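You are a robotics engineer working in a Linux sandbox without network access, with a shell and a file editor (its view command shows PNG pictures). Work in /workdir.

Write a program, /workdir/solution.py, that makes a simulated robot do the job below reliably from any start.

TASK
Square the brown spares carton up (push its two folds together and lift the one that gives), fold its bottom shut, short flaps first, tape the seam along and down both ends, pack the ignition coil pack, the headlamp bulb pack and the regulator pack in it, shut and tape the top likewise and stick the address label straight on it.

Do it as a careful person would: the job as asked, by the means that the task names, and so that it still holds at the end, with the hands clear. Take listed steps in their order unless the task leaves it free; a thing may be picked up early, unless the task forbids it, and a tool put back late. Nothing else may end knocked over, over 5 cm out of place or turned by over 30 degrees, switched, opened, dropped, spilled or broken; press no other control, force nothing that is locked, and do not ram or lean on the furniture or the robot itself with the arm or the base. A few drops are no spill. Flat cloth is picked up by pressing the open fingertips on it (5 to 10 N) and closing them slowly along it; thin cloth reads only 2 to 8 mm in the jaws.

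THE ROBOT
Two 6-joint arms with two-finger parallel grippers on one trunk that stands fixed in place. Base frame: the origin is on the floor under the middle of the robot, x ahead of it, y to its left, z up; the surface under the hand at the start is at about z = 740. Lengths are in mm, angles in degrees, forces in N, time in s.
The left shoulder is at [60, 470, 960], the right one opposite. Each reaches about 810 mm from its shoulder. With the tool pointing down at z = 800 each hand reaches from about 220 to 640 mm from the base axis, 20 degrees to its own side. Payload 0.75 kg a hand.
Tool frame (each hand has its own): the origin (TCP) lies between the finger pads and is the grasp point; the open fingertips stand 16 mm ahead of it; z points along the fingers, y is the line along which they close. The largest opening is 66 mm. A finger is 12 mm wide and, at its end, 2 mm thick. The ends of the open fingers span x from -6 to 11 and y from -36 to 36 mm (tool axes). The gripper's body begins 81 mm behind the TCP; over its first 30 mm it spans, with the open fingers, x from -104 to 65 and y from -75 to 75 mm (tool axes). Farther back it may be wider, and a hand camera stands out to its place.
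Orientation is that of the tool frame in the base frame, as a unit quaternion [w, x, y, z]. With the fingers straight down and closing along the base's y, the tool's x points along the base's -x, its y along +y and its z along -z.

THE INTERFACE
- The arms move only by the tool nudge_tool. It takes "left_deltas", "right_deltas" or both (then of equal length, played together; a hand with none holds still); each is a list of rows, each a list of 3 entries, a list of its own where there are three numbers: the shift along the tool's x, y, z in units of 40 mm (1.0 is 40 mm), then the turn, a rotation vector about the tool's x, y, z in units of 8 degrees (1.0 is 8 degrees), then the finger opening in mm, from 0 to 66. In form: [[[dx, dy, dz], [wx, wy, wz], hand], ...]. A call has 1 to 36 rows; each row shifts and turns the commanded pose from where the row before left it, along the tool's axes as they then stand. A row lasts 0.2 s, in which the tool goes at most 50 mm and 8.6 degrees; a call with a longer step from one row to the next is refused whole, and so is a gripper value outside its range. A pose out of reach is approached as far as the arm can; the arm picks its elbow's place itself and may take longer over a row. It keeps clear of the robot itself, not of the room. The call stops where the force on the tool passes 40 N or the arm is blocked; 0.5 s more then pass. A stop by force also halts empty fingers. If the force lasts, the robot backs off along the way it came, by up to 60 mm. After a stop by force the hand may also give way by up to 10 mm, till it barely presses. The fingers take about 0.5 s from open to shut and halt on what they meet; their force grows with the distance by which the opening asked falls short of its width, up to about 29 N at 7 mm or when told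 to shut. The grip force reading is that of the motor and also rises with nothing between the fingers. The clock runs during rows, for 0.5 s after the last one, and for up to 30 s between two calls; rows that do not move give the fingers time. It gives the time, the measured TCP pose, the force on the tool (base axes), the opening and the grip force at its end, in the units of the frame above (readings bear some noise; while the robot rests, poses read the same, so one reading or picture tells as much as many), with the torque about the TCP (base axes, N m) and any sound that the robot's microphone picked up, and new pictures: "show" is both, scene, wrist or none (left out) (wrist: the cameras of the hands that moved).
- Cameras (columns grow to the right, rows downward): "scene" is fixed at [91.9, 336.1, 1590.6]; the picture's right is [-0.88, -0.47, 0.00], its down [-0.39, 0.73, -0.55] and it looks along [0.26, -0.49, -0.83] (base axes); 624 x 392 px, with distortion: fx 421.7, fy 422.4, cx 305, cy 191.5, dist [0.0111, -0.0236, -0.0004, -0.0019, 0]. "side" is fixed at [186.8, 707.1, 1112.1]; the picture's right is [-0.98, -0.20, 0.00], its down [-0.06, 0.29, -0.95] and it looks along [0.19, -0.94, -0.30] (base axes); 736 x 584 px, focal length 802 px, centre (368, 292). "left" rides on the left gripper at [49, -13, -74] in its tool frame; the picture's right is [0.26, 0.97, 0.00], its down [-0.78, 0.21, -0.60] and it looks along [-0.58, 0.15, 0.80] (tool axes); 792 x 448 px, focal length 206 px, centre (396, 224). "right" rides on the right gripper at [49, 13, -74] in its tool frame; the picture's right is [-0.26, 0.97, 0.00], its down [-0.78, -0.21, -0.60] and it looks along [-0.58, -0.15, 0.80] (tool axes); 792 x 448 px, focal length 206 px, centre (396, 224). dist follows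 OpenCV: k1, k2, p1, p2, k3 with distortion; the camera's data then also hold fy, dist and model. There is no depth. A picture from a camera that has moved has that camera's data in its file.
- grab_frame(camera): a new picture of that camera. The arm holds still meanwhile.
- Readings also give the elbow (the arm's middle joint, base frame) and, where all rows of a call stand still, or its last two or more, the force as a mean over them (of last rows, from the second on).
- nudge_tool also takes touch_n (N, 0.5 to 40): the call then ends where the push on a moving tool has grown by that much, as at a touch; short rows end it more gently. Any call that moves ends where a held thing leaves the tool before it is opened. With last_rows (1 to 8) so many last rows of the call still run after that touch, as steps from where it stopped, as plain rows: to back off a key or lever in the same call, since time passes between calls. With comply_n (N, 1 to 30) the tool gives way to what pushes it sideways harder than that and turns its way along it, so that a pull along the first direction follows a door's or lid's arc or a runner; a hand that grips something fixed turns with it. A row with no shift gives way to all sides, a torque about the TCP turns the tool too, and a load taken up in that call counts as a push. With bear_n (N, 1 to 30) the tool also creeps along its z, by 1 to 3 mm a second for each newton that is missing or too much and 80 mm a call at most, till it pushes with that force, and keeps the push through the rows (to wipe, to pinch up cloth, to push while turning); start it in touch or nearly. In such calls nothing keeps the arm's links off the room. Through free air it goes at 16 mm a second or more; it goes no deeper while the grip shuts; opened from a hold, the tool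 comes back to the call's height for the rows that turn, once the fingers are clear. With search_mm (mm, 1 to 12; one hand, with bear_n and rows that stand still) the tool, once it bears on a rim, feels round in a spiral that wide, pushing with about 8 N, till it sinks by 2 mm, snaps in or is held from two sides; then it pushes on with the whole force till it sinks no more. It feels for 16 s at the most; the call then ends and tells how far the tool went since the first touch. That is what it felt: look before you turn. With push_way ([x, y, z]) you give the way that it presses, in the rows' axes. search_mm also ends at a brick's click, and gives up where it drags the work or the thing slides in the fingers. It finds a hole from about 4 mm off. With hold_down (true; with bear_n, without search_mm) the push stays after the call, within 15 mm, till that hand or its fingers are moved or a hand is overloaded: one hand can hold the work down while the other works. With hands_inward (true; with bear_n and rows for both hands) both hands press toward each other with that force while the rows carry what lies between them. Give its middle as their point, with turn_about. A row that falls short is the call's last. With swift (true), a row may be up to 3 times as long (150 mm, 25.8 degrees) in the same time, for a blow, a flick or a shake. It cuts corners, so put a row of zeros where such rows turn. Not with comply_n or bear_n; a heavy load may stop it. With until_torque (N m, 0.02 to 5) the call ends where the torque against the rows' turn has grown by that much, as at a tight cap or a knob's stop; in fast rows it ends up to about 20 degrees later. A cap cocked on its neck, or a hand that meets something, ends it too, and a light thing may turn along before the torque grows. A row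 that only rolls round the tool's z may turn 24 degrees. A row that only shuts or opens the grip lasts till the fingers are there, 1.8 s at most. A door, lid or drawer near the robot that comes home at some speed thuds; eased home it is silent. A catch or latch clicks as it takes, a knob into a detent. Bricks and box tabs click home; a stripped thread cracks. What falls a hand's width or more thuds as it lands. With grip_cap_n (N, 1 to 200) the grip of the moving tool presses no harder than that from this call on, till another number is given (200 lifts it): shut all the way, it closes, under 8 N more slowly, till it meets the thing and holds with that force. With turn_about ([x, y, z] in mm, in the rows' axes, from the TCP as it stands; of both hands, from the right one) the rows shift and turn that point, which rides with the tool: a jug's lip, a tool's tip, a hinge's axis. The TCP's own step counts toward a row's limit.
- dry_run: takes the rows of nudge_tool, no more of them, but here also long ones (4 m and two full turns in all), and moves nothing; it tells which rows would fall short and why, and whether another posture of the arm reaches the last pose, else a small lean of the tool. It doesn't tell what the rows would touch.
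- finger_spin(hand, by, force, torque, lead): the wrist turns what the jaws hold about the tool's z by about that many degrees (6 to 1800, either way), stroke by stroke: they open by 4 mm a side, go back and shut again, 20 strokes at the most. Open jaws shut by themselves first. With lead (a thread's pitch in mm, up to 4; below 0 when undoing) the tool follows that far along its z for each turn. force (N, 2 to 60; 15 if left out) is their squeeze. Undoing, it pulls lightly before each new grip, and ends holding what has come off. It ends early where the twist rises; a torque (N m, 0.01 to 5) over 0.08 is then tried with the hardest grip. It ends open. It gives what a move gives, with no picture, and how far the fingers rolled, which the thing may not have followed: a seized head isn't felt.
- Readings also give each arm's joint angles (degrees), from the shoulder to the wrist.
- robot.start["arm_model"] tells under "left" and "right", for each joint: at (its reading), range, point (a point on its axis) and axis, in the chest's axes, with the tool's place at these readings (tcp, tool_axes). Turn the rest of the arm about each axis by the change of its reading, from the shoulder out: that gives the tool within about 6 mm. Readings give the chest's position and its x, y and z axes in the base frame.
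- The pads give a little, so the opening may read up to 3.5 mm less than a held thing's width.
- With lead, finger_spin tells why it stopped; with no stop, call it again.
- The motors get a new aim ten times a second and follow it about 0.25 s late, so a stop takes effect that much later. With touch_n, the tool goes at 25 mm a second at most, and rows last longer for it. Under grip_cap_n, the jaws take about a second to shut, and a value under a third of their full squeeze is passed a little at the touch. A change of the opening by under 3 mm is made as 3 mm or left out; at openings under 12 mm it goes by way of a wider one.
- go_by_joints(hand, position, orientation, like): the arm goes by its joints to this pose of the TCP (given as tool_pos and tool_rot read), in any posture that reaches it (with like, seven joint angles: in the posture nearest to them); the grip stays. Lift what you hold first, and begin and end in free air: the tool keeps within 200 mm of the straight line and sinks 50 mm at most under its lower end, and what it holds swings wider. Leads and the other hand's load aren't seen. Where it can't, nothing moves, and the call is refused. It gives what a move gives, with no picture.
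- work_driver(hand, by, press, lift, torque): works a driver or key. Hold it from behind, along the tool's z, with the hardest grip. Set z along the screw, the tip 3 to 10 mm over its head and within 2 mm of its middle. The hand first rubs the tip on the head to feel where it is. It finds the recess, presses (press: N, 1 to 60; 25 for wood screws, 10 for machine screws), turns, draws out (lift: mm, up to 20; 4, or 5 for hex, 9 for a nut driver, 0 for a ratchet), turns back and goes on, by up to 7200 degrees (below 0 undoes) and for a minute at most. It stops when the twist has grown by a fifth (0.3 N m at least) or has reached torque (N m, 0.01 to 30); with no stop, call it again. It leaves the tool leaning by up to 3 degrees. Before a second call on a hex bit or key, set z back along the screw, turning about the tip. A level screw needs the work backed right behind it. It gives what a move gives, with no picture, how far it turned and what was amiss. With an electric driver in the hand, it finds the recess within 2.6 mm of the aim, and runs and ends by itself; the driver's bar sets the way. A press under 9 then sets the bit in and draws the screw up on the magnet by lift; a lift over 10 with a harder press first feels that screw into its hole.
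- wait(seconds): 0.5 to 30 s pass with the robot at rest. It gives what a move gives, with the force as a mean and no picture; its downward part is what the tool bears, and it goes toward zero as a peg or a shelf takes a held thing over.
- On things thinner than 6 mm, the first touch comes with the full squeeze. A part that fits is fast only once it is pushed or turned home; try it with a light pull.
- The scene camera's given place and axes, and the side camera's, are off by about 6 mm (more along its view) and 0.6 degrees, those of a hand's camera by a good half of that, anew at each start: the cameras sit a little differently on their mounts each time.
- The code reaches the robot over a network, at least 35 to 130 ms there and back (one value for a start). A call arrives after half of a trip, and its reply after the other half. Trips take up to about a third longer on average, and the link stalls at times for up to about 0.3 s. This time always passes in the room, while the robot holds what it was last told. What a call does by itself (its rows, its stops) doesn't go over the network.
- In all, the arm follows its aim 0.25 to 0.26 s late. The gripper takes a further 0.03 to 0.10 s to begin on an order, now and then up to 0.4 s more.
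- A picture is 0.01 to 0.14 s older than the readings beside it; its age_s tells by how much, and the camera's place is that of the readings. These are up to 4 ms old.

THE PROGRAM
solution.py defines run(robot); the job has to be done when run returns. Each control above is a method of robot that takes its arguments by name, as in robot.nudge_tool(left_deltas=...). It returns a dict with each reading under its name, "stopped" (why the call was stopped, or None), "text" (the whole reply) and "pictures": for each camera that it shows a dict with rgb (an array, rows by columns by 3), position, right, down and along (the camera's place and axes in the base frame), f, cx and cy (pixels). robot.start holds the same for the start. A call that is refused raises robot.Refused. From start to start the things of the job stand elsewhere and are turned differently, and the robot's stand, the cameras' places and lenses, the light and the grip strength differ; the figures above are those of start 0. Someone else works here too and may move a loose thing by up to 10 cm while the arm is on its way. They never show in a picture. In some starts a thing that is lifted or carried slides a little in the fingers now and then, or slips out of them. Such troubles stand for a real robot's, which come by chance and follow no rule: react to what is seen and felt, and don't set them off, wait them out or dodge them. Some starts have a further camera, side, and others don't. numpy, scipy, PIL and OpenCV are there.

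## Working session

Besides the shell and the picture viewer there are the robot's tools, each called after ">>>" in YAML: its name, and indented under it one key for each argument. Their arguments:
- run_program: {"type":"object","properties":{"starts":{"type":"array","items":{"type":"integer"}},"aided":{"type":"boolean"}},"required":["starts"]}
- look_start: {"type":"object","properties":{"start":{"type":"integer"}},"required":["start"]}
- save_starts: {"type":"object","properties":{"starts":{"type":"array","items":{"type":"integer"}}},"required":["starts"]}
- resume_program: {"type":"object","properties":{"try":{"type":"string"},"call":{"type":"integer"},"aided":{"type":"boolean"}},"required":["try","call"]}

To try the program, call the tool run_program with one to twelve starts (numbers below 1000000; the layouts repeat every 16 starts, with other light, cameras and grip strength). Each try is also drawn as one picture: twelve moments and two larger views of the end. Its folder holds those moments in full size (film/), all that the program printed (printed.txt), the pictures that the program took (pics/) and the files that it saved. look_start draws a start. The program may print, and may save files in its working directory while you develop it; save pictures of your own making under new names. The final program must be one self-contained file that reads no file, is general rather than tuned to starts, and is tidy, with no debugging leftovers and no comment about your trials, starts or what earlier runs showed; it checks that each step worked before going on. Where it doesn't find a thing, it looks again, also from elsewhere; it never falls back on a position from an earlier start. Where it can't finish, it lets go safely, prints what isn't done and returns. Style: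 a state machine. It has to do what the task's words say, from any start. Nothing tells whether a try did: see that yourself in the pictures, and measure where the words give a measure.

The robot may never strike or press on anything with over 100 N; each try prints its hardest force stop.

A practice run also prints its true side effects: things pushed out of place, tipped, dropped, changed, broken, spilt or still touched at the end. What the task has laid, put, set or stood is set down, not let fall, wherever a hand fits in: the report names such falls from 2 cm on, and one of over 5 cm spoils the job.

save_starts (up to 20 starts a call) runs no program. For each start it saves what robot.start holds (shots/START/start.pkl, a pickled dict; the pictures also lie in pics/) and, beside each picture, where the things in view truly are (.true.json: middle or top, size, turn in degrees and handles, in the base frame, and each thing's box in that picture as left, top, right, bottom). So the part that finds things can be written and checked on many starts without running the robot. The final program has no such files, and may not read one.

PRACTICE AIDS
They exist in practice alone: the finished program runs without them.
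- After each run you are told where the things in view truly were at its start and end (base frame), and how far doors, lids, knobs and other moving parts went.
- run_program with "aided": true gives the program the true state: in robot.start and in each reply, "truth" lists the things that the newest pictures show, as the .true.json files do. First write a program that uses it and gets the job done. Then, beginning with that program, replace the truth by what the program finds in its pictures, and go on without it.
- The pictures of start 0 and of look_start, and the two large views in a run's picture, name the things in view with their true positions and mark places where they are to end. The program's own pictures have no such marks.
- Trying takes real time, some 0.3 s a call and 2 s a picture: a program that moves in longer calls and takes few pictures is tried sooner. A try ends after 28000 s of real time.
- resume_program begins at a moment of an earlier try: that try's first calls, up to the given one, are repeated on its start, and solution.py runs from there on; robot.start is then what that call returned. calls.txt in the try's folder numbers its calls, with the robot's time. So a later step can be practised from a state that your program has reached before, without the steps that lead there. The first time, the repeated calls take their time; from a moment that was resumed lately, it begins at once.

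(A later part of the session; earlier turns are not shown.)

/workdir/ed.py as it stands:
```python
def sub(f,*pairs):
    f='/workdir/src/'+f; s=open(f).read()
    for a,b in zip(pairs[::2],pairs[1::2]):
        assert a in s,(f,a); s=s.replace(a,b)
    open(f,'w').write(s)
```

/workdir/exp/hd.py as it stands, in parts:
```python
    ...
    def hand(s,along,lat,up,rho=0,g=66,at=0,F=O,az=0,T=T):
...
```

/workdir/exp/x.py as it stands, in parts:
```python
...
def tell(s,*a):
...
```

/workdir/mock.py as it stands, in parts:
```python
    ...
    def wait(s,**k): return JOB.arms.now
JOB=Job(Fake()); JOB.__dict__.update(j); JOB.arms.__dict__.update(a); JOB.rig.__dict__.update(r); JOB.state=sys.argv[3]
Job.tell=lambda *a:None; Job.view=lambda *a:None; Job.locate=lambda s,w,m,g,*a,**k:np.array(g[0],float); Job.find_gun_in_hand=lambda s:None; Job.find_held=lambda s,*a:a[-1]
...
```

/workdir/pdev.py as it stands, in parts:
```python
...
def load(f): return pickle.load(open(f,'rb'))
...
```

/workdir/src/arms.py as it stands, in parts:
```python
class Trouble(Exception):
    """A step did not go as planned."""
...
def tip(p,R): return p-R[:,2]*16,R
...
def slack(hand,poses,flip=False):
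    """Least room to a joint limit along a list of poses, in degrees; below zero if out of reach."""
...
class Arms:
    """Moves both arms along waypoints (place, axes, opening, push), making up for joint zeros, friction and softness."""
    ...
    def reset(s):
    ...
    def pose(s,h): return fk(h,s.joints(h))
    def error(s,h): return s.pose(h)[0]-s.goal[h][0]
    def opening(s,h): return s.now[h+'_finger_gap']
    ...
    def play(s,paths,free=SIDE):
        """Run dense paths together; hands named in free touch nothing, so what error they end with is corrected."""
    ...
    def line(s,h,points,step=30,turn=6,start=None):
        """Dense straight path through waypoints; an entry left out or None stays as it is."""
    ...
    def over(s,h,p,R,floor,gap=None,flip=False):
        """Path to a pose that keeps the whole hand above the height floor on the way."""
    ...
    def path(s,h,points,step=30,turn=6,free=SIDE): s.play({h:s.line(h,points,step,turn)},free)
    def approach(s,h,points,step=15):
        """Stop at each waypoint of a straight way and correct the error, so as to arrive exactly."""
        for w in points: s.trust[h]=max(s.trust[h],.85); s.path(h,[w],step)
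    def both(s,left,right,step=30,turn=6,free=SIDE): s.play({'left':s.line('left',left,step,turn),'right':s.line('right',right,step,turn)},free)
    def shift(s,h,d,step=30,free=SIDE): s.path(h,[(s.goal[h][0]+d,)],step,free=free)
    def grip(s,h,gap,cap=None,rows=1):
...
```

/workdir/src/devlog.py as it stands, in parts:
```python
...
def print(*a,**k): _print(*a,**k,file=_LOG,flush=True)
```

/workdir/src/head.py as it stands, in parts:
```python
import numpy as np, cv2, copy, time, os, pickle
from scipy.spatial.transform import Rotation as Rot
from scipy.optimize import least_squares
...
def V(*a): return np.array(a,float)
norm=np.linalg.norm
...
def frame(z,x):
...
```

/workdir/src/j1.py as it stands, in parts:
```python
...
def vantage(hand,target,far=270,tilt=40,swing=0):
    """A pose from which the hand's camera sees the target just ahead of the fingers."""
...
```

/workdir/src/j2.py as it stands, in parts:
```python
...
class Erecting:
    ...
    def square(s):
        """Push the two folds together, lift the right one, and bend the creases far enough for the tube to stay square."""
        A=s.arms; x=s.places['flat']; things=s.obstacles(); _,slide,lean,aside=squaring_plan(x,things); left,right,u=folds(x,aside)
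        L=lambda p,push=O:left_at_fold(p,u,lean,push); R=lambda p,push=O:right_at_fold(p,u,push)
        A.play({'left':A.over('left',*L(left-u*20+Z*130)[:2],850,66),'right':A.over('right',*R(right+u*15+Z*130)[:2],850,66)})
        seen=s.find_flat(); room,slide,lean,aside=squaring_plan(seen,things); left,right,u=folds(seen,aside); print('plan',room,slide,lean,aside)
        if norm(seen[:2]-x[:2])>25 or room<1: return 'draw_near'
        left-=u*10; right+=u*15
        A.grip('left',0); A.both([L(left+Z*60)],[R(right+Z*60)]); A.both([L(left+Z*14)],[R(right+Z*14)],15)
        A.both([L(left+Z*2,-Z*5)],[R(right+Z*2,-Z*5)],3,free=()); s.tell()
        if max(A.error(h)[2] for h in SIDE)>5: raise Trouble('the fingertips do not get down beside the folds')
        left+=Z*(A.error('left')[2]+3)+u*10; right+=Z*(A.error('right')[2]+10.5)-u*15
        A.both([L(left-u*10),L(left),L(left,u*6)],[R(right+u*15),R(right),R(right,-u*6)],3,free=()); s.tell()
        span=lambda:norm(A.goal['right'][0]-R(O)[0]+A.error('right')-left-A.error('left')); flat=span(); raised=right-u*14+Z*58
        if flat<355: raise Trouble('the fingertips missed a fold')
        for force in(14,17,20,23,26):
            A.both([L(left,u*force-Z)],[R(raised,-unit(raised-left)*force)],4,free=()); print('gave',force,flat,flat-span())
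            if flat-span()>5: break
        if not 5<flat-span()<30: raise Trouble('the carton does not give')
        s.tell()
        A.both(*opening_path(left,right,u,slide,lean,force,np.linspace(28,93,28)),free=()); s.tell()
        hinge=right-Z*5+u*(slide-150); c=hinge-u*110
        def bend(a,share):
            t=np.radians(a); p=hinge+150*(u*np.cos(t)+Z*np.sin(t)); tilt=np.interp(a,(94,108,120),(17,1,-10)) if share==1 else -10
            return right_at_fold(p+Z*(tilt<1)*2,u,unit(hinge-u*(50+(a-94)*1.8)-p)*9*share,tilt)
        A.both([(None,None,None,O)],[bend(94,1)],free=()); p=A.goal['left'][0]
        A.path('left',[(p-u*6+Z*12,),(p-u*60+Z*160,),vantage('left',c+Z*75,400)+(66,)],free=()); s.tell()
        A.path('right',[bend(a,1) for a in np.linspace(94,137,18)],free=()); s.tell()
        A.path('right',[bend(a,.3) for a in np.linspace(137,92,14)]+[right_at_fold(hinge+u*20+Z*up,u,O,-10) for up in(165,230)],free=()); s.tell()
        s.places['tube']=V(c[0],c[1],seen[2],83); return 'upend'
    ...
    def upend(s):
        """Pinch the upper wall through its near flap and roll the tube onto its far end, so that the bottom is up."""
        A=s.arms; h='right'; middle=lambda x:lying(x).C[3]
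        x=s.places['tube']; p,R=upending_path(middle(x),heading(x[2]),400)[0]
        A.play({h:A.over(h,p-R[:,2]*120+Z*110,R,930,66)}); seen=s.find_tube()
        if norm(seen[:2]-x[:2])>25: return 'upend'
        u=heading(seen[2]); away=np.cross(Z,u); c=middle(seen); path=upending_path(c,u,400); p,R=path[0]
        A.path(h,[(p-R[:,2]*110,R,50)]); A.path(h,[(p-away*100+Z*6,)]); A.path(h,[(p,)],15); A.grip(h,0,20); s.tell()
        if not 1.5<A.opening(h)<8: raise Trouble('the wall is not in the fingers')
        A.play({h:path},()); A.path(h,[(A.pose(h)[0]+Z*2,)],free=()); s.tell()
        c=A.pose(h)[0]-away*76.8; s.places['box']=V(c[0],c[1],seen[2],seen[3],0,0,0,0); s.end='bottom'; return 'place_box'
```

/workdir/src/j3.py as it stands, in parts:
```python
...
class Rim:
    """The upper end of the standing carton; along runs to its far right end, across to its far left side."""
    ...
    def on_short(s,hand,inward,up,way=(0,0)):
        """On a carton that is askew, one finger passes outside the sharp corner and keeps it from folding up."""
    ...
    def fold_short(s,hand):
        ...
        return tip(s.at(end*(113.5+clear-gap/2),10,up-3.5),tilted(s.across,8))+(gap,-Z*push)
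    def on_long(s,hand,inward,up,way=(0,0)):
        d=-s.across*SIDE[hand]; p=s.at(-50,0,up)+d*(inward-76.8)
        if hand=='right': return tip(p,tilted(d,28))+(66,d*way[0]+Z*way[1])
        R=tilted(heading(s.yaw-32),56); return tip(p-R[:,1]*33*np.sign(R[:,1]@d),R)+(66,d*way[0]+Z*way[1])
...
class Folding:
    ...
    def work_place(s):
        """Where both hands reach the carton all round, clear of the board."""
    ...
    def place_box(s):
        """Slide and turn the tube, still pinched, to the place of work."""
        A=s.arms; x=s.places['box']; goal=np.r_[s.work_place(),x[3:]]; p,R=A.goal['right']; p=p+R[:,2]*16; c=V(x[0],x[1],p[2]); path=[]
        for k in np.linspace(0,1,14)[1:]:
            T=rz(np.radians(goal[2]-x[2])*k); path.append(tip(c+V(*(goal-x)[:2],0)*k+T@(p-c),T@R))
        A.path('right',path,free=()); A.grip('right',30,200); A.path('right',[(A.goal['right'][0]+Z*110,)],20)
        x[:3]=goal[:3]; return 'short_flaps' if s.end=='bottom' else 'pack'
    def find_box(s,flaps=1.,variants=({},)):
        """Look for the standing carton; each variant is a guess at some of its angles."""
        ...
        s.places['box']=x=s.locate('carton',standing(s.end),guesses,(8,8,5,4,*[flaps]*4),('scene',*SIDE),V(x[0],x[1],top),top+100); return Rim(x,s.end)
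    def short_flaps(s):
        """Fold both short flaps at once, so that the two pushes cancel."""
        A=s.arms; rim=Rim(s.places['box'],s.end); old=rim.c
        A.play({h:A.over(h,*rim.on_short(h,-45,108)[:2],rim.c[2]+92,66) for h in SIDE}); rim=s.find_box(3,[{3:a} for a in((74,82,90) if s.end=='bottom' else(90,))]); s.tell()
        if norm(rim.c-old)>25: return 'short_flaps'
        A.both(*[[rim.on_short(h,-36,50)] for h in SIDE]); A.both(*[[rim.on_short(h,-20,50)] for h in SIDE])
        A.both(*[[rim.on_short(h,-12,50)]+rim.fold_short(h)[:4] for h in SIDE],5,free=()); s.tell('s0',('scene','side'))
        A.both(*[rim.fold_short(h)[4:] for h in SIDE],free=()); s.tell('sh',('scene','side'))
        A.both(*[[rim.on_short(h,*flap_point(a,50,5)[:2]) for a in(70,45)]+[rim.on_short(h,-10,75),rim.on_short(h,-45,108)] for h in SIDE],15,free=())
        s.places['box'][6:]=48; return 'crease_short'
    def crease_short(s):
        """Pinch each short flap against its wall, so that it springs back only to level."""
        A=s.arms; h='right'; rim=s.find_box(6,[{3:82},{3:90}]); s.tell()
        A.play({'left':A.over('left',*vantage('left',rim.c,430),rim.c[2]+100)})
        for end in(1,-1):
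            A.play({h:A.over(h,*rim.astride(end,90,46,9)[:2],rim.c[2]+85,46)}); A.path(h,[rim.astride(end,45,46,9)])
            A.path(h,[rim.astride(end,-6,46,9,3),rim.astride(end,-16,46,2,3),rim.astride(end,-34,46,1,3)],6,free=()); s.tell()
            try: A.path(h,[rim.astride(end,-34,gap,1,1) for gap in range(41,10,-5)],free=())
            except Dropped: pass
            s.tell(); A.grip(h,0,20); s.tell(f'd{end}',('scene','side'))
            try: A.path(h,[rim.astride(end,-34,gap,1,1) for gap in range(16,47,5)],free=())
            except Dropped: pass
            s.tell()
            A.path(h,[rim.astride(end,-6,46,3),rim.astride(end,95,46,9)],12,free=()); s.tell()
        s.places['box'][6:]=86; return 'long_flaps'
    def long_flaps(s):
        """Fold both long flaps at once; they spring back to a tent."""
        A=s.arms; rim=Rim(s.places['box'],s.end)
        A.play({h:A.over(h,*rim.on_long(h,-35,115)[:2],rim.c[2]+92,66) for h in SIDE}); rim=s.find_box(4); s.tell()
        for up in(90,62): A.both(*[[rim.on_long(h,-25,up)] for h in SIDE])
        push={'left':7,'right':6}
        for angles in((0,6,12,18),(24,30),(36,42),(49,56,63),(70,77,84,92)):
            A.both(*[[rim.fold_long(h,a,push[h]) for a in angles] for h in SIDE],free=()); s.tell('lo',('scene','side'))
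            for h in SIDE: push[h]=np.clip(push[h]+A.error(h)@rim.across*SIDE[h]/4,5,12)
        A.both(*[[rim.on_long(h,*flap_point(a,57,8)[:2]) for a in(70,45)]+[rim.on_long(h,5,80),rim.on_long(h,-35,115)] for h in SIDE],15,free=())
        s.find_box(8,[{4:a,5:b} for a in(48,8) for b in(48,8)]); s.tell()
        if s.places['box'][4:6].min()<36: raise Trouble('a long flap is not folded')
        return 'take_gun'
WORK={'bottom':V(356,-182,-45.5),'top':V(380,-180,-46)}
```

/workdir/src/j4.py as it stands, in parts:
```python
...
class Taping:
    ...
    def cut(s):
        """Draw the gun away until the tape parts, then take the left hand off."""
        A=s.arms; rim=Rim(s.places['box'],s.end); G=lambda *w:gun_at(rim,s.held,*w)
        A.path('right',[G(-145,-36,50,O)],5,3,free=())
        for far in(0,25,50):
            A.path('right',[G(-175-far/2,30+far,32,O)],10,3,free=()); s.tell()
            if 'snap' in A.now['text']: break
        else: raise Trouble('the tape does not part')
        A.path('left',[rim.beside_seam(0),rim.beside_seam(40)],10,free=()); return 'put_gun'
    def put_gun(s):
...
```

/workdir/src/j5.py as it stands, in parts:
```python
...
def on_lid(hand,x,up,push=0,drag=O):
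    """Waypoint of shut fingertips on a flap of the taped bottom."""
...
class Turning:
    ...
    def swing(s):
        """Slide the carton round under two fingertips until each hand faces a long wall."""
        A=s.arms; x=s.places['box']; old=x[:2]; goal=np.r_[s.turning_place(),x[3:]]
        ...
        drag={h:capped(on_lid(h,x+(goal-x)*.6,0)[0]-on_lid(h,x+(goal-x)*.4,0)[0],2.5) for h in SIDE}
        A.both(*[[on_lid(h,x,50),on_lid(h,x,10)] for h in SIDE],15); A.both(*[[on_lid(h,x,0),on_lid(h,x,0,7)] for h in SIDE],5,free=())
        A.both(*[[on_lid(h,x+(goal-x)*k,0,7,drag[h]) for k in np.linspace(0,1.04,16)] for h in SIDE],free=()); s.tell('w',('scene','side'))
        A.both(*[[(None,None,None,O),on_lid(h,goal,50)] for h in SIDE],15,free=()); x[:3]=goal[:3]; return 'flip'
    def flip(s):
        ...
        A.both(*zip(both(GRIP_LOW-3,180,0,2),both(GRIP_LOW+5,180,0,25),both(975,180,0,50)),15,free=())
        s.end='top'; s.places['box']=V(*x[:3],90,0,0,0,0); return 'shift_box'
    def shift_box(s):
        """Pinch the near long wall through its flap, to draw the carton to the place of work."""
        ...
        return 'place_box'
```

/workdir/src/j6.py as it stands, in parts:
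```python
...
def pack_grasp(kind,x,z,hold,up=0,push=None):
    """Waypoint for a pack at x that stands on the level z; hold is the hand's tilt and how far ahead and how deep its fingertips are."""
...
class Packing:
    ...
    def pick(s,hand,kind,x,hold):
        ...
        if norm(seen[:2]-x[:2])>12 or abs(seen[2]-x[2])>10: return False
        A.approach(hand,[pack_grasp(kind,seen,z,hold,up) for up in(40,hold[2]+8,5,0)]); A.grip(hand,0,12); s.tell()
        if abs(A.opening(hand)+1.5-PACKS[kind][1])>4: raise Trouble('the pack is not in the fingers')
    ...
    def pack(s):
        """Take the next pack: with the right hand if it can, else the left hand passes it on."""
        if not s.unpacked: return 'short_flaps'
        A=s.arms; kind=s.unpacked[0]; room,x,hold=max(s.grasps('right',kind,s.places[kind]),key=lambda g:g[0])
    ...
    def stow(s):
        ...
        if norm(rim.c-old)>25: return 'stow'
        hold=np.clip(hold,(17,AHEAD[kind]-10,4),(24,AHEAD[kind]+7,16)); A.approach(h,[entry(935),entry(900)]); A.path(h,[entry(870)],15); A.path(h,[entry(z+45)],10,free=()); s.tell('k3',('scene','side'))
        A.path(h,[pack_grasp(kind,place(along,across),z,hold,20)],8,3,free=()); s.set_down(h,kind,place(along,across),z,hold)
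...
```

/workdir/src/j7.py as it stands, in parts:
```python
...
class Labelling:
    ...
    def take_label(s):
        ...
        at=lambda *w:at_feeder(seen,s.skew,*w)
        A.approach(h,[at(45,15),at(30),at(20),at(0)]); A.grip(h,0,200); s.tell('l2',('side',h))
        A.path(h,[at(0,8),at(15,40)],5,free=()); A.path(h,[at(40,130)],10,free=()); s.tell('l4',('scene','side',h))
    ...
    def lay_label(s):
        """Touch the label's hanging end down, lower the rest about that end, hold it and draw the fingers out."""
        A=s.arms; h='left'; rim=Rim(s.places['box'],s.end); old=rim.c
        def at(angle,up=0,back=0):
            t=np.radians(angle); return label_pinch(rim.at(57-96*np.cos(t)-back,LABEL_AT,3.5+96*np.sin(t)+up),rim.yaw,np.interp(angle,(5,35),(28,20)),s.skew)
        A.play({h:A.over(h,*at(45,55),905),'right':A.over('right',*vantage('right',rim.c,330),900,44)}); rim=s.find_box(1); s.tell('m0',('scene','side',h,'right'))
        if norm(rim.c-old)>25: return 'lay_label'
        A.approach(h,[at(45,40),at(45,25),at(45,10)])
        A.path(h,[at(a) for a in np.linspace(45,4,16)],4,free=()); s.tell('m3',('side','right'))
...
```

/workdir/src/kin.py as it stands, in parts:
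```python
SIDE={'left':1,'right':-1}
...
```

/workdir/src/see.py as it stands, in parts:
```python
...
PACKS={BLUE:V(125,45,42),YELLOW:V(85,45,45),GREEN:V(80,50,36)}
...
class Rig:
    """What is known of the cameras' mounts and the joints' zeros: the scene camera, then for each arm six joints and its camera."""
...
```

View /workdir/v/m.png

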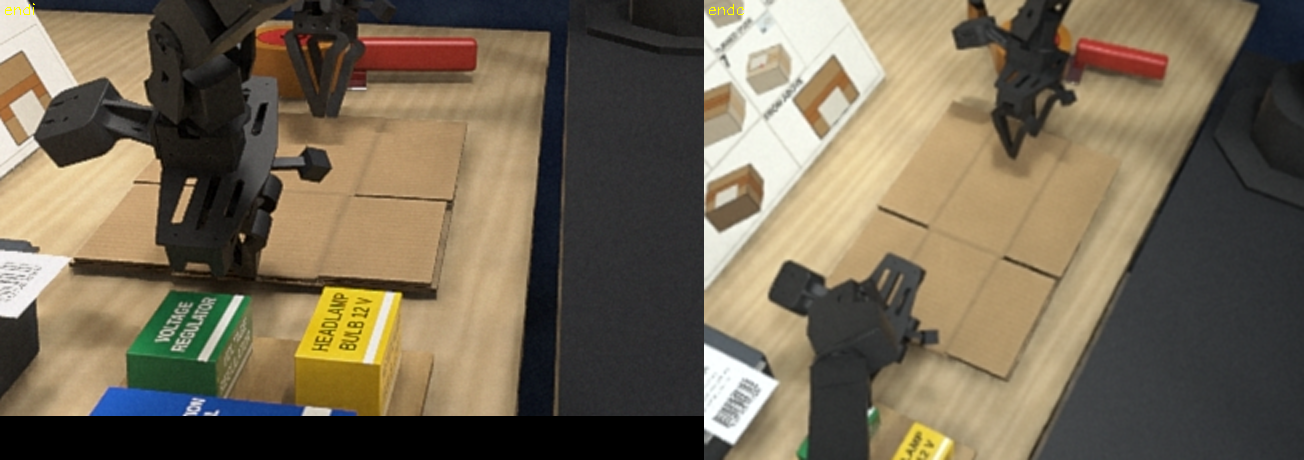

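```bash
cd /workdir
grep -v "heard\|k[1-4] \| p[0-3] \| l[0-9] \| m[0-9] " runs/100_start1/log.txt | awk '/^== (short_flaps|pack|take_gun|tape|cut|put_gun|swing|square|upend|take_label|lay_label|flip|shift_box|hold_flaps|aim_gun|long_flaps|tape_on|stow|crease_short|place_box)/{st=$2} st!="crease_short" && st!="pack" && st!="stow"' | sed 's/ hz [-0-9.]*//; s/   T //; s/ gt / g/; s/ real=.*//' | cut -c1-150 | head -120
```

```text
== survey call 0 t=0
   cal flat:428 -217 -102 gun:540 -473 21 label:551 185 -4 1:377 279 7 2:345 167 -83 3:434 178 -83 | 85 58 85 83 69 64 65 51 64 78 68 | q 1 0 0 -2 -2 
== draw_near call 16 t=42
== square call 16 t=42
   found 22 [429.2, -217.6, -102.5] [1.1 0.8] 0.68
plan 10 70 20 0
 c 424 -220 746 l -103/0 th 2 B 0/0/0/- T 0/0/0/- | l e 1 3 -2 f 1 -2 -6 g0 r e -3 1 -2 f -1 -2 -2 g66
 c 424 -222 747 l -102/-0 th 2 B 0/0/0/- T 0/0/0/- | l e 1 -2 0 f -1 -6 0 g0 r e 3 -2 0 f 1 7 -1 g66
gave 14 369.53555516345796 6.556431639715072
 c 425 -216 775 l -103/-0 th 25 B 0/0/0/- T 0/0/0/- | l e 1 -2 -1 f -5 -10 2 g0 r e 2 -3 0 f 2 15 -3 g66
 c 426 -216 820 l -102/-0 th 92 B 0/0/0/0 T 0/0/0/- | l e 3 0 -1 f -1 -4 -1 g0 r e 2 -7 0 f 1 8 -5 g66
 c 427 -213 818 l -102/0 th 96 B 0/0/0/0 T 0/0/0/- | l e 0 2 -6 f -2 2 3 g66 r e 4 -1 0 f -2 2 -7 g66
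 c 439 -161 797 l -102/0 th 135 B 1/0/0/0 T 0/0/0/- | l e -1 3 -6 f -2 1 2 g66 r e 3 0 5 f 0 2 -13 g64
 c 418 -233 818 l -102/0 th 84 B 1/0/0/0 T 0/0/0/- | l e -1 3 -5 f -1 0 2 g66 r e 0 -3 -3 f 0 2 3 g66
== upend call 39 t=98
   found 44 [425.4, -220.0, -100.7, 83.5] [0.9 1.2] 0.6
 c 419 -232 819 l -102/0 th 83 B 1/-8/0/0 T 1/0/0/- | l e -2 3 -3 f -1 0 1 g66 r e 2 2 0 f -3 -1 0 g3
 c 398 -228 867 l -102/0 th 81 B 1/0/0/0 T -/1/0/0 | l e -2 3 -2 f 0 -1 0 g66 r e 0 0 -2 f 0 -1 2 g2
== place_box call 51 t=117
== short_flaps call 55 t=123
   found 59 [353.3, -178.0, -47.3, 81.1, 3.1, -0.4, 9.7, 4.7] [0.8 0.9] 0.55
 c 345 -177 866 l -47/-0 th 81 B 1/0/0/0 T 1/-/0/0 | l e -1 2 -5 f -1 1 -1 g66 r e 2 -1 -2 f 0 0 0 g66
s0 c 342 -182 866 l -44/-0 th 82 B 1/0/14/14 T 1/1/0/0 | l e -8 -2 0 f 3 -2 -2 g66 r e 5 -8 -2 f -3 4 -2 g66
sh c 339 -178 866 l -43/0 th 89 B 2/1/91/81 T 0/2/0/0 | l e -6 -4 2 f 1 0 -6 g66 r e 2 -3 2 f 0 2 -6 g66
== long_flaps call 99 t=181
   found 104 [341.4, -177.6, -45.2, 86.7, 3.1, 0.1, 92.5, 94.0] [0.9 1.2] 0.66
 c 335 -177 866 l -46/-0 th 87 B 0/1/96/95 T 1/1/0/- | l e 2 2 -7 f 0 0 1 g66 r e 0 -2 3 f 1 2 -3 g66
lo c 333 -178 866 l -46/-0 th 87 B 19/16/96/95 T 1/1/0/- | l e 0 3 -3 f -3 -8 -2 g65 r e -2 3 0 f 3 0 1 g66
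lo c 334 -179 866 l -46/-0 th 87 B 29/29/96/95 T 1/1/0/- | l e 0 2 -3 f -3 -9 -4 g65 r e -2 3 -1 f 3 -1 0 g66
lo c 334 -180 866 l -46/-0 th 87 B 41/43/96/95 T 1/0/0/- | l e 0 1 -3 f -3 -6 -5 g65 r e -2 3 -1 f 3 1 -2 g66
lo c 334 -180 866 l -46/-0 th 87 B 59/70/96/95 T 1/0/0/- | l e -1 2 -8 f -2 -3 -6 g66 r e -2 2 -1 f 4 0 -4 g66
lo c 333 -179 866 l -46/-0 th 87 B 90/90/96/95 T 0/1/0/- | l e 0 0 0 f 0 0 -8 g66 r e -3 1 -1 f 0 -2 -4 g66
   found 126 [340.6, -177.0, -45.6, 86.4, 47.1, 46.3, 89.5, 97.7] [0.9 1. ] 0.68
 c 334 -179 866 l -46/-0 th 87 B 46/48/95/95 T 1/1/0/- | l e 1 1 -8 f -2 3 3 g66 r e -2 -1 1 f 1 1 -2 g66
== take_gun call 123 t=198
   found 131 [539.3, -472.3, 20.9] [1.3 1.3] 0.64
 c 334 -179 866 l -46/0 th 87 B 46/48/95/95 T -/1/-/0 | l e 2 1 -3 f -1 1 0 g66 r e -1 4 -4 f -1 -2 1 g50
 c 334 -179 866 l -46/0 th 87 B 46/48/95/95 T -/1/-/0 | l e 3 2 -2 f -1 0 1 g66 r e 1 3 -1 f -2 -1 2 g22
g1 c 334 -179 866 l -46/-0 th 87 ro 453 18 -123 g0 42 -1 B 46/48/95/95 T -/1/0/- | l e 3 2 -1 f -1 0 0 g66 r e -2 -1 -5 f -1 0 4 g22
g2 c 334 -179 866 l -46/-0 th 87 ro 457 24 -92 g0 0 -1 B 46/48/95/95 T -/1/0/- | l e 3 2 0 f 0 -1 0 g66 r e 2 1 -1 f -2 0 0 g22
== aim_gun call 142 t=223
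   held 145 [61.7  0.5  0.   5.6  0.2  2.2] [0.2 0.3 0.2 1.1 0.9 1. ] 0.7
g3 c 333 -179 866 l -46/0 th 87 ro 183 2 -16 g0 0 0 B 46/48/95/95 T -/1/0/0 | l e -2 -1 -3 f 0 0 0 g66 r e 0 2 0 f -1 -1 1 g22
   held 150 [61.6  0.5 -0.1  4.8  0.2  2.6] [0.3 0.3 0.2 1.1 0.9 1. ] 0.79
   found 153 [340.6, -177.1, -45.6, 89.0, 47.0, 47.4, 89.7, 98.6] [0.9 0.9] 0.71
 c 334 -179 866 l -46/-0 th 87 ro 183 2 -16 g0 0 0 B 46/48/95/95 T -/1/0/- | l e -2 -1 -3 f 0 0 0 g66 r e 0 2 0 f -1 -1 1 g22
== hold_flaps call 146 t=232
h0 c 333 -179 866 l -46/-0 th 87 ro 182 2 -16 g0 0 0 B 90/90/95/95 T -/1/0/0 | l e 2 4 0 f 3 -7 -20 g34 r e -1 2 0 f -1 -1 1 g22
== tape call 156 t=241
 c 333 -179 866 l -46/-0 th 87 ro 136 2 -36 g0 1 0 B 90/90/95/95 T -/1/0/0 | l e 2 4 0 f 3 -7 -20 g34 r e -1 1 0 f -1 0 1 g22
t0 c 333 -179 866 l -46/0 th 87 ro 124 0 -39 g0 1 6 B 90/90/95/95 T -/1/0/0 | l e 2 4 0 f 3 -7 -20 g34 r e -2 -1 0 f -3 8 -1 g22
 c 332 -179 867 l -46/0 th 88 ro 124 -3 -4 g0 0 6 B 90/90/95/95 T -/0/0/0 | l e 1 3 0 f 3 -7 -21 g34 r e -3 -1 -1 f -3 7 0 g23
t1 c 332 -180 867 l -46/0 th 87 ro 118 -3 14 g0 1 1 B 90/90/95/95 T -/0/0/0 | l e 1 3 0 f 2 -6 -20 g34 r e 2 -7 -2 f -1 4 -7 g22
t2 c 333 -179 866 l -46/-0 th 88 ro -2 0 19 g0 0 6 B 90/90/96/95 T -/0/0/0 | l e 2 3 0 f 2 -6 -20 g34 r e 3 -4 1 f -1 4 -12 g22
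== tape_on call 170 t=257
 c 332 -180 866 l -46/-0 th 88 ro -5 1 19 g0 0 6 B 90/90/96/95 T -/0/0/0 | l e 3 0 1 f 0 0 0 g0 r e 3 -3 1 f -1 4 -12 g22
t3 c 332 -180 866 l -46/-0 th 88 ro -4 0 19 g0 -1 6 B 90/90/96/95 T -/0/0/0 | l e 0 1 -2 f 0 0 -18 g0 r e 2 -3 1 f -1 4 -12 g22
 c 332 -180 866 l -46/-0 th 88 ro -101 0 18 g0 -1 5 B 90/90/96/95 T -/0/0/0 | l e 0 1 -2 f 0 0 -17 g0 r e 1 -1 -1 f 0 4 -9 g22
t4 c 332 -180 866 l -46/-0 th 88 ro -136 0 -1 g0 -1 0 B 90/90/96/95 T -/0/0/0 | l e -1 1 -2 f 0 0 -18 g0 r e 0 -2 -3 f 0 2 -3 g22
t5 c 332 -180 866 l -46/-0 th 88 ro -135 1 -28 g0 -1 1 B 90/90/96/95 T -/0/0/0 | l e -1 1 -2 f 0 0 -18 g0 r e 0 -1 -3 f 0 1 -3 g22
t6 c 333 -180 866 l -46/-0 th 88 ro -135 -1 -32 g0 0 -5 B 90/90/96/95 T -/0/0/0 | l e -1 1 -2 f 1 -1 -18 g0 r e -6 0 -4 f 6 -3 -3 g22
t7 c 333 -180 866 l -46/-0 th 88 ro -134 -1 -43 g0 0 -5 B 90/90/96/95 T -/0/0/0 | l e -1 1 -2 f 1 -1 -18 g0 r e -4 -2 -2 f 5 -1 -4 g22
== cut call 190 t=287
 c 333 -180 866 l -46/-0 th 88 ro -188 5 19 g0 0 -5 B 90/90/95/95 T -/0/0/0 | l e -1 1 -2 f 0 0 -17 g0 r e 0 2 -6 f 0 3 -2 g22
 c 333 -180 866 l -46/-0 th 88 ro -202 6 47 g0 0 -5 B 90/90/95/95 T -/0/0/0 | l e -2 0 -2 f 0 0 -17 g0 r e -2 1 -2 f 1 2 -3 g22
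== put_gun call 198 t=296
p c 333 -180 866 l -46/-0 th 88 ro -201 7 48 g0 1 -4 B 90/90/95/95 T -/-/0/- | l e -4 1 -2 f -1 2 1 g66 r e -2 2 -2 f 1 2 -4 g22
   held 204 [61.2  0.4 -1.   1.5  0.3  3.1] [0.3 0.3 0.2 1.1 0.9 1.1] 0.69
== swing call 216 t=324
   found 222 [338.9, -176.4, -45.5, 88.4, 90.9, 89.0, 90.0, 90.0] [1. 1.] 0.52
 c 333 -180 866 l -46/-0 th 88 B 90/90/95/95 T 2/0/0/- | l e -2 0 -4 f -1 2 1 g66 r e -1 -1 -3 f 0 1 1 g66
w c 387 -182 866 l -10/-0 th 88 B 90/90/95/95 T -1/-/0/0 | l e 18 7 1 f -5 -5 -7 g0 r e 4 -8 0 f 2 5 -9 g0
== flip call 229 t=345
   found 233 [390.1, -182.3, -9.1, 87.6, 90.5, 88.6, 90.0, 90.0] [1.  0.9] 0.46
f0 c 384 -185 866 l -10/0 th 88 B 90/90/95/95 T 0/2/-/0 | l e 4 0 -3 f -1 1 0 g66 r e 0 0 -1 f 0 0 0 g66
f1 c 386 -184 866 l -10/0 th 88 B 90/90/95/95 T 0/2/-/0 | l e -1 -2 -1 f -1 -9 1 g0 r e 2 1 0 f -1 6 1 g66
f2 c 389 -187 803 l 170/-0 th 88 B 90/90/93/94 T 0/1/0/0 | l e 0 -3 0 f -2 -7 0 g0 r e 1 0 3 f 1 9 -1 g66
f3 c 390 -185 792 l 170/-0 th 88 B 90/90/93/94 T 0/1/0/0 | l e 1 -2 0 f -3 -5 0 g0 r e 2 2 3 f 0 6 -3 g66
== shift_box call 246 t=374
   found 250 [393.2, -184.2, -8.8, 92.4, 2.4, 0.9, 2.1, -1.4] [1.  0.9] 0.58
f4 c 388 -185 792 l 171/0 th 88 B 90/-/93/94 T 0/1/0/0 | l e -2 -1 -1 f 0 0 1 g66 r e 0 0 -2 f 0 0 1 g50
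 c 388 -188 792 l 170/0 th 88 B 90/90/93/93 T 0/1/0/0 | l e -2 -1 0 f 0 0 0 g66 r e -1 -1 -1 f 0 0 2 g3
== place_box call 255 t=386
== short_flaps call 413 t=568
   found 419 [382.4, -182.5, -47.0, 92.7, 1.2, 2.4, 9.0, -0.2] [0.8 0.9] 0.47
 c 375 -184 792 l 133/-0 th 88 B -/-/90/90 T 0/1/0/0 | l e -1 2 -1 f 2 -3 -1 g66 r e 1 -1 -2 f 0 0 -1 g66
s0 c 375 -184 792 l 133/-0 th 88 B -/90/90/90 T 0/1/16/18 | l e -4 -3 -3 f 1 1 0 g66 r e 4 -8 -2 f -3 4 -1 g66
sh c 375 -184 792 l 133/-0 th 88 B -/90/90/90 T 0/1/87/95 | l e 3 -1 -2 f -3 4 -1 g66 r e 2 -7 -2 f -1 3 -5 g66
== long_flaps call 459 t=626
   found 464 [386.9, -189.1, -48.3, 91.6, 2.2, 0.3, 89.0, 95.0] [0.9 1.1] 0.64
 c 380 -191 792 l 131/-0 th 88 B -/90/-/- T 0/1/96/94 | l e 2 1 -12 f -1 1 2 g66 r e 2 1 4 f 1 2 -4 g66
lo c 380 -191 792 l 131/0 th 88 B -/90/-/- T 19/14/96/94 | l e 0 4 -5 f -1 -12 -3 g65 r e 0 2 -1 f 2 -1 3 g66
lo c 379 -192 792 l 131/-0 th 88 B -/90/-/- T 30/28/96/94 | l e 1 3 -5 f -2 -9 -4 g65 r e 0 1 -2 f 0 -1 3 g66
lo c 379 -192 792 l 131/-0 th 88 B -/90/-/- T 41/44/96/94 | l e -1 1 -6 f -2 -8 -5 g65 r e 0 1 -2 f -2 -1 2 g66
lo c 379 -192 792 l 131/-0 th 88 B -/90/-/- T 58/78/96/94 | l e -7 -1 -11 f -1 -4 -4 g66 r e -1 0 -1 f 0 -1 -3 g65
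lo c 379 -192 792 l 131/-0 th 88 B -/90/-/- T 90/90/96/94 | l e -1 -1 0 f 0 1 -6 g66 r e -2 -1 -2 f 1 1 -5 g66
   found 486 [385.7, -188.0, -48.1, 92.4, 47.5, 46.5, 93.9, 94.2] [0.9 1.1] 0.69
 c 379 -192 792 l 131/-0 th 88 B -/90/-/- T 46/47/-/94 | l e 1 0 -10 f -1 2 4 g66 r e -2 0 0 f 1 -1 0 g66
== take_gun call 483 t=643
   found 490 [540.8, -470.5, 21.2] [1.3 1.3] 0.75
 c 379 -192 792 l 131/-0 th 88 B -/90/-/- T 46/47/96/94 | l e 2 -1 -6 f -2 2 2 g66 r e -2 2 -2 f 0 -1 0 g50
 c 379 -192 792 l 131/-0 th 88 B -/90/-/- T 46/47/96/94 | l e 3 0 -3 f -1 1 2 g66 r e 4 2 -1 f -3 -2 2 g22
g1 c 379 -192 792 l 131/-0 th 88 ro 413 18 -47 g0 1 0 B -/90/-/- T 46/47/96/94 | l e 3 0 -3 f 0 0 1 g66 r e -2 2 -4 f 0 0 3 g22
g2 c 379 -192 792 l 131/-0 th 88 ro 418 25 -15 g0 -1 -1 B -/90/-/- T 46/47/96/94 | l e 3 0 -2 f -1 1 1 g66 r e 2 0 -2 f -1 0 0 g22
== aim_gun call 501 t=665
   held 504 [61.5  0.5  0.   6.2  0.2  1.5] [0.2 0.3 0.2 1.1 0.9 1. ] 0.7
g3 c 379 -192 792 l 131/-0 th 88 ro 183 2 -15 g0 0 0 B -/90/-/- T 46/47/96/94 | l e -1 0 -8 f -2 3 2 g66 r e 1 2 2 f -1 0 0 g22
   held 509 [61.3  0.5 -0.1  5.6  0.2  1.8] [0.3 0.3 0.2 1.1 0.9 1. ] 0.79
   found 512 [386.2, -188.5, -48.3, 93.7, 46.9, 47.1, 87.5, 97.0] [0.9 0.9] 0.72
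 c 379 -192 792 l 131/-0 th 88 ro 183 3 -16 g0 0 0 B -/90/-/- T 46/47/96/94 | l e -1 0 -8 f -2 3 2 g66 r e 1 2 2 f -1 0 0 g22
== hold_flaps call 505 t=674
h0 c 380 -192 792 l 131/-0 th 88 ro 179 3 -16 g0 0 0 B -/90/-/- T 90/90/96/94 | l e 1 5 0 f 5 -10 -23 g35 r e 0 3 -1 f -2 -1 2 g22
== tape call 515 t=680
 c 380 -192 792 l 131/-0 th 88 ro 135 2 -37 g0 1 0 B -/-/-/- T 90/90/96/94 | l e 1 4 0 f 4 -9 -23 g35 r e 0 0 -1 f 1 0 0 g22
t0 c 380 -192 792 l 131/-0 th 88 ro 126 -2 -40 g0 1 6 B -/-/-/- T 90/90/96/94 | l e 1 4 0 f 4 -9 -22 g35 r e -3 -3 -1 f -4 8 0 g23
 c 380 -192 792 l 131/-0 th 88 ro 125 -5 -3 g0 1 6 B -/-/-/- T 90/90/96/94 | l e 1 5 0 f 4 -9 -22 g35 r e -2 -3 -1 f -3 9 0 g23
t1 c 380 -192 792 l 131/-0 th 87 ro 110 -5 19 g0 0 1 B -/-/-/- T 90/90/96/94 | l e 1 4 0 f 4 -8 -22 g35 r e -2 -5 2 f 1 3 -11 g22
t2 c 380 -192 792 l 131/-0 th 88 ro -20 -1 19 g0 0 1 B -/-/-/- T 90/90/97/94 | l e 1 4 0 f 4 -8 -22 g35 r e 1 -5 3 f 1 5 -15 g22
== tape_on call 529 t=697
 c 380 -192 792 l 131/-0 th 88 ro -22 -1 19 g0 0 1 B -/-/-/- T 90/90/97/94 | l e -1 -1 1 f 1 -1 -1 g0 r e 1 -5 3 f 1 5 -16 g22
```

```bash
cd /workdir && python3 - <<'E'
from ed import sub
sub('arms.py',"""    def approach(s,h,points,step=15):
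        \"\"\"Stop at each waypoint of a straight way and correct the error, so as to arrive exactly.\"\"\"
        for w in points: s.trust[h]=max(s.trust[h],.85); s.path(h,[w],step)
""","""    def approach(s,step=15,**ways):
        \"\"\"Stop at each waypoint of a straight way and correct the error, so as to arrive exactly.\"\"\"
        for points in zip(*ways.values()):
            for h in ways: s.trust[h]=max(s.trust[h],.85)
            s.play({h:s.line(h,[w],step) for h,w in zip(ways,points)})
""")
sub('j6.py',"A.approach(hand,[pack_grasp(kind,seen,z,hold,up) for up in(40,hold[2]+8,5,0)])","A.approach(**{hand:[pack_grasp(kind,seen,z,hold,up) for up in(40,hold[2]+8,5,0)]})",
"A.approach(h,[entry(935),entry(900)])","A.approach(right=[entry(935),entry(900)])","if not s.unpacked: return 'short_flaps'","if not s.unpacked: return 'spread'")
sub('j7.py',"A.approach(h,[","A.approach(left=[")
sub('j2.py',"""right+=Z*(A.error('right')[2]+10.5)-u*15
        A.both([L(left-u*10),L(left),L(left,u*6)],[R(right+u*15),R(right),R(right,-u*6)],3,free=()); s.tell()""",
"""right+=Z*(A.error('right')[2]+(9.5,7.5,11)[s.failures['square']%3])-u*15
        A.approach(4,left=[L(left-u*10),L(left-u*7)],right=[R(right+u*15),R(right+u*8)]); s.tell()
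        A.both([L(left+u*2),L(left,u*6-Z*1.5)],[R(right-u*2),R(right,-u*6)],3,free=()); s.tell()""","flat<355","flat<358",
"s.end='bottom'; return 'place_box'","s.end='bottom'; s.then='short_flaps'; return 'place_box'")
sub('j3.py',"V(356,-182,-45.5)","V(366,-182,-45.5)","x[:3]=goal[:3]; return 'short_flaps' if s.end=='bottom' else 'pack'","x[:3]=goal[:3]; return s.then",
"""        A.both(*[[rim.on_short(h,-12,50)]+rim.fold_short(h)[:4] for h in SIDE],5,free=()); s.tell('s0',('scene','side'))
        A.both(*[rim.fold_short(h)[4:] for h in SIDE],free=()); s.tell('sh',('scene','side'))
""","""        A.both(*[[rim.on_short(h,-12,50)]+rim.fold_short(h)[:4] for h in SIDE],5,free=())
        for stage in(slice(4,6),slice(6,9),slice(9,None)):
            s.tell('s%d'%stage.start,('scene','side'))
            if (A.error('right')-A.error('left'))@rim.along>36: raise Trouble('the short flaps do not give')
            A.both(*[rim.fold_short(h)[stage] for h in SIDE],free=())
        s.tell('sh',('scene','side'))
""",
"""    def short_flaps(s):""","""    def spread(s):
        \"\"\"Pinch a long wall through its flap and lean outward, so that this flap is out of the short flaps' way.\"\"\"
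        A=s.arms; h='right'
        for side in(1,-1) if s.failed=='short_flaps' else(1,):
            rim=s.hover_over_wall(side); s.pinch_wall(rim,side,10)
            A.path(h,[rim.on_wall(side,0,0,3),rim.on_wall(side,0,7,3),rim.on_wall(side,0,7,3)],turn=2,free=()); s.tell('r0',('scene','side'))
            A.path(h,[rim.on_wall(side,0,3)],turn=2,free=()); A.grip(h,30,200); A.path(h,[rim.on_wall(side,110,3)],20); s.tell()
        return 'short_flaps'
    def hover_over_wall(s,side):
        A=s.arms; rim=Rim(s.places['box'],s.end)
        for _ in range(3):
            A.play({'right':A.over('right',*rim.on_wall(side,120)[:2],rim.c[2]+95,50),'left':A.over('left',*vantage('left',rim.c,430),rim.c[2]+95,66)})
            old,rim=rim,s.find_box(3); s.tell('f4',('scene','side'))
            if norm(rim.c-old.c)<25: return rim
        raise Trouble('the carton does not keep still')
    def pinch_wall(s,rim,side,force):
        A=s.arms; A.path('right',[rim.on_wall(side,95)]); A.path('right',[rim.on_wall(side,0)],15); A.grip('right',0,force); s.tell()
        if not 1<A.opening('right')<8: raise Trouble('the wall is not in the fingers')
    def shift_box(s):
        s.pinch_wall(s.hover_over_wall(-1),-1,20); return 'place_box'
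    def short_flaps(s):""",
"""    def on_long(s""","""    def on_wall(s,side,up,lean=0,push=0):
        \"\"\"The right hand astride the middle of a long wall and its flap.\"\"\"
        return tip(s.at(0,side*76.8,up),frame(-Z-s.across*side*np.radians(lean),s.along))+(None,-Z*push)
    def on_long(s""",
"""rim=s.find_box(4); s.tell()
        for up in(90,62)""","""old=rim.c
        rim=s.find_box(4,[{6:a,7:b} for a,b in((92,92),(50,92),(92,50))]); x=s.places['box']; off=x[:3]-s.work_place(); s.tell()
        if x[6:].min()<78: raise Trouble('a short flap stands too high')
        if (norm(off[:2])>32 or abs(off[2])>5.5) and x[4:6].max()<15: s.then='long_flaps'; return 'shift_box'
        if norm(rim.c-old)>25: return 'long_flaps'
        for up in(90,62)""",
"s.places['box'][6:]=86","s.places['box'][6:]=92",
"""if norm(rim.c-old)>25: return 'short_flaps'
""","""if norm(rim.c-old)>25: return 'short_flaps'
        if norm(rim.c[:2]-s.work_place()[:2])>32 or abs(rim.yaw-s.work_place()[2])>7: s.then='short_flaps'; return 'shift_box'
""")
s=open('src/j5.py').read(); s=s[:s.index("    def shift_box")]; s=s.replace("return 'shift_box'","s.then='pack'; return 'shift_box'").replace("on_lid(h,x,0,7)","on_lid(h,x,0,6)").replace("*k,0,7,drag","*k,0,6,drag"); open('src/j5.py','w').write(s)
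sub('j4.py',"""            if 'snap' in A.now['text']: break
        else: raise Trouble('the tape does not part')
""","""            if 'snap' in A.now['text']: break
""")
sub('head.py',"import numpy as np, cv2, copy, time, os, pickle","import numpy as np, cv2, copy, time, os, pickle\nfrom collections import Counter")
E
cat > src/j9.py <<'E'

RETRY={'draw_near':'draw_near','square':'draw_near','place_box':'shift_box','short_flaps':'spread','long_flaps':'crease_short',
       'hold_flaps':'aim_gun','tape':'aim_gun','tape_on':'aim_gun','cut':'put_gun'}
class Job(Looking,Erecting,Folding,Taping,Turning,Packing,Labelling):
    def __init__(s,robot):
        s.robot=robot; s.rig=Rig(); s.arms=Arms(robot,s.rig); s.eye=None; s.places={}; s.unpacked=list(PACKS); s.end=None; s.state='survey'
        s.failures=Counter(); s.failed=s.then=None
    def let_go(s):
        """Take all push off and back the hands away; what is being carried stays in the hand."""
        A=s.arms; A.reset()
        for h in SIDE:
            if A.load[h][0]: continue
            if A.gap[h]==0 and A.opening(h)>1: A.grip(h,min(66,A.opening(h)+20),200)
            p,R=A.pose(h); back=next((d for d in(60,30,15) if slack(h,[(p-R[:,2]*d+Z*5,R)])>0),0); A.path(h,[(p-R[:,2]*back+Z*5,R)],15,free=())
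    def recover(s):
        s.let_go(); return RETRY.get(s.failed,s.failed)
    def step(s):
        try: s.state=getattr(s,s.state)()
        except (Trouble,s.robot.Refused) as trouble:
            print(f'{s.state}: {trouble}'); s.failures[s.state]+=1; s.tell('tr%d'%s.failures.total(),('scene','side'))
            if s.state!='recover': s.failed=s.state
            s.state='recover' if s.failures[s.state]<3 and s.failed in('survey','square','short_flaps','long_flaps','draw_near') else None
    def work(s):
        while s.state: s.step()
def run(robot):
    Job(robot).work()
E
sed -i "s/^JOB=Job(Fake()); JOB.__dict__.update(j)/JOB=Job(Fake()); JOB.__dict__.update(j)/" mock.py
python3 mock.py 100_start1 2 square 60 2>&1 | grep -v "^   warn\|^plan\|^gave\|^relay\|^goal" | awk '{printf "%s ", $0; if(NR%2==0)print ""}' | sed "s/'//g; s/calls //g" | cut -c1-200
```

```text
square 14 t 37 {left: 7, jump: 4, stand: 99, right: 35} upend 21 t 52 {right: 34, jump: 9, stand: 18} 
place_box 24 t 57 {right: 25, jump: 5, stand: 99} short_flaps 32 t 75 {left: 29, jump: 11, stand: 79, right: 16} 
crease_short 47 t 108 {left: 49, jump: 10, stand: 65, right: 16} long_flaps 56 t 121 {left: 33, jump: 10, stand: 87, right: 47} 
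take_gun 64 t 137 {right: 24, jump: 6, stand: 99} aim_gun 65 t 144 {right: 23, jump: 10, stand: 99, left: 39} 
hold_flaps 67 t 149 {left: 35, jump: 4, stand: 84} tape 73 t 164 {right: 52, jump: 7, stand: 99} 
tape_on 81 t 191 {left: 32, jump: 12, stand: 84, right: 20} cut 84 t 198 {right: 25, jump: 2, stand: 99, left: 32} 
put_gun 93 t 221 {left: 34, jump: 10, stand: 99, right: 15} swing 98 t 238 {left: 35, jump: 6, stand: 83, right: 31} 
flip 104 t 263 {left: 23, jump: 10, stand: 93, right: 9} shift_box 108 t 271 {right: 29, jump: 11, stand: 99, left: 43} 
place_box 111 t 276 {right: 33, jump: 4, stand: 66} pack 122 t 293 {left: 27, jump: 7, stand: 61, right: 50} 
pack 129 t 304 {right: 16, jump: 7, stand: 72, left: 35} stow 138 t 320 {right: 23, jump: 8, stand: 72} 
pack 149 t 338 {left: 27, jump: 8, stand: 61, right: 50} pack 156 t 350 {right: 19, jump: 6, stand: 55, left: 36} 
stow 165 t 365 {right: 27, jump: 8, stand: 87} pack 176 t 382 {left: 19, jump: 6, stand: 99, right: 50} 
pack 183 t 393 {right: 16, jump: 6, stand: 99, left: 29} stow 192 t 407 {right: 23, jump: 8, stand: 92} 
pack 192 t 407 {} spread 200 t 420 {right: 28, jump: 6, stand: 99, left: 50} 
short_flaps 208 t 437 {left: 26, jump: 10, stand: 36, right: 34} crease_short 223 t 470 {left: 50, jump: 10, stand: 44, right: 37} 
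long_flaps 232 t 483 {left: 25, jump: 10, stand: 54, right: 39} take_gun 240 t 499 {right: 24, jump: 4, stand: 99} 
aim_gun 241 t 506 {right: 23, jump: 11, stand: 99, left: 35} hold_flaps 243 t 511 {left: 28, jump: 3, stand: 38} 
tape 249 t 526 {right: 63, jump: 6, stand: 99} tape_on 257 t 554 {left: 23, jump: 12, stand: 38, right: 27} 
cut 260 t 561 {right: 32, jump: 2, stand: 80, left: 23} put_gun 269 t 586 {left: 27, jump: 5, stand: 99, right: 22} 
take_label 278 t 608 {left: 30, jump: 147, stand: 44} lay_label 287 t 642 {left: 25, jump: 6, stand: 22, right: 33} 
press_label 295 t 686 {right: 41, jump: 13, stand: 69, left: 47} 
```

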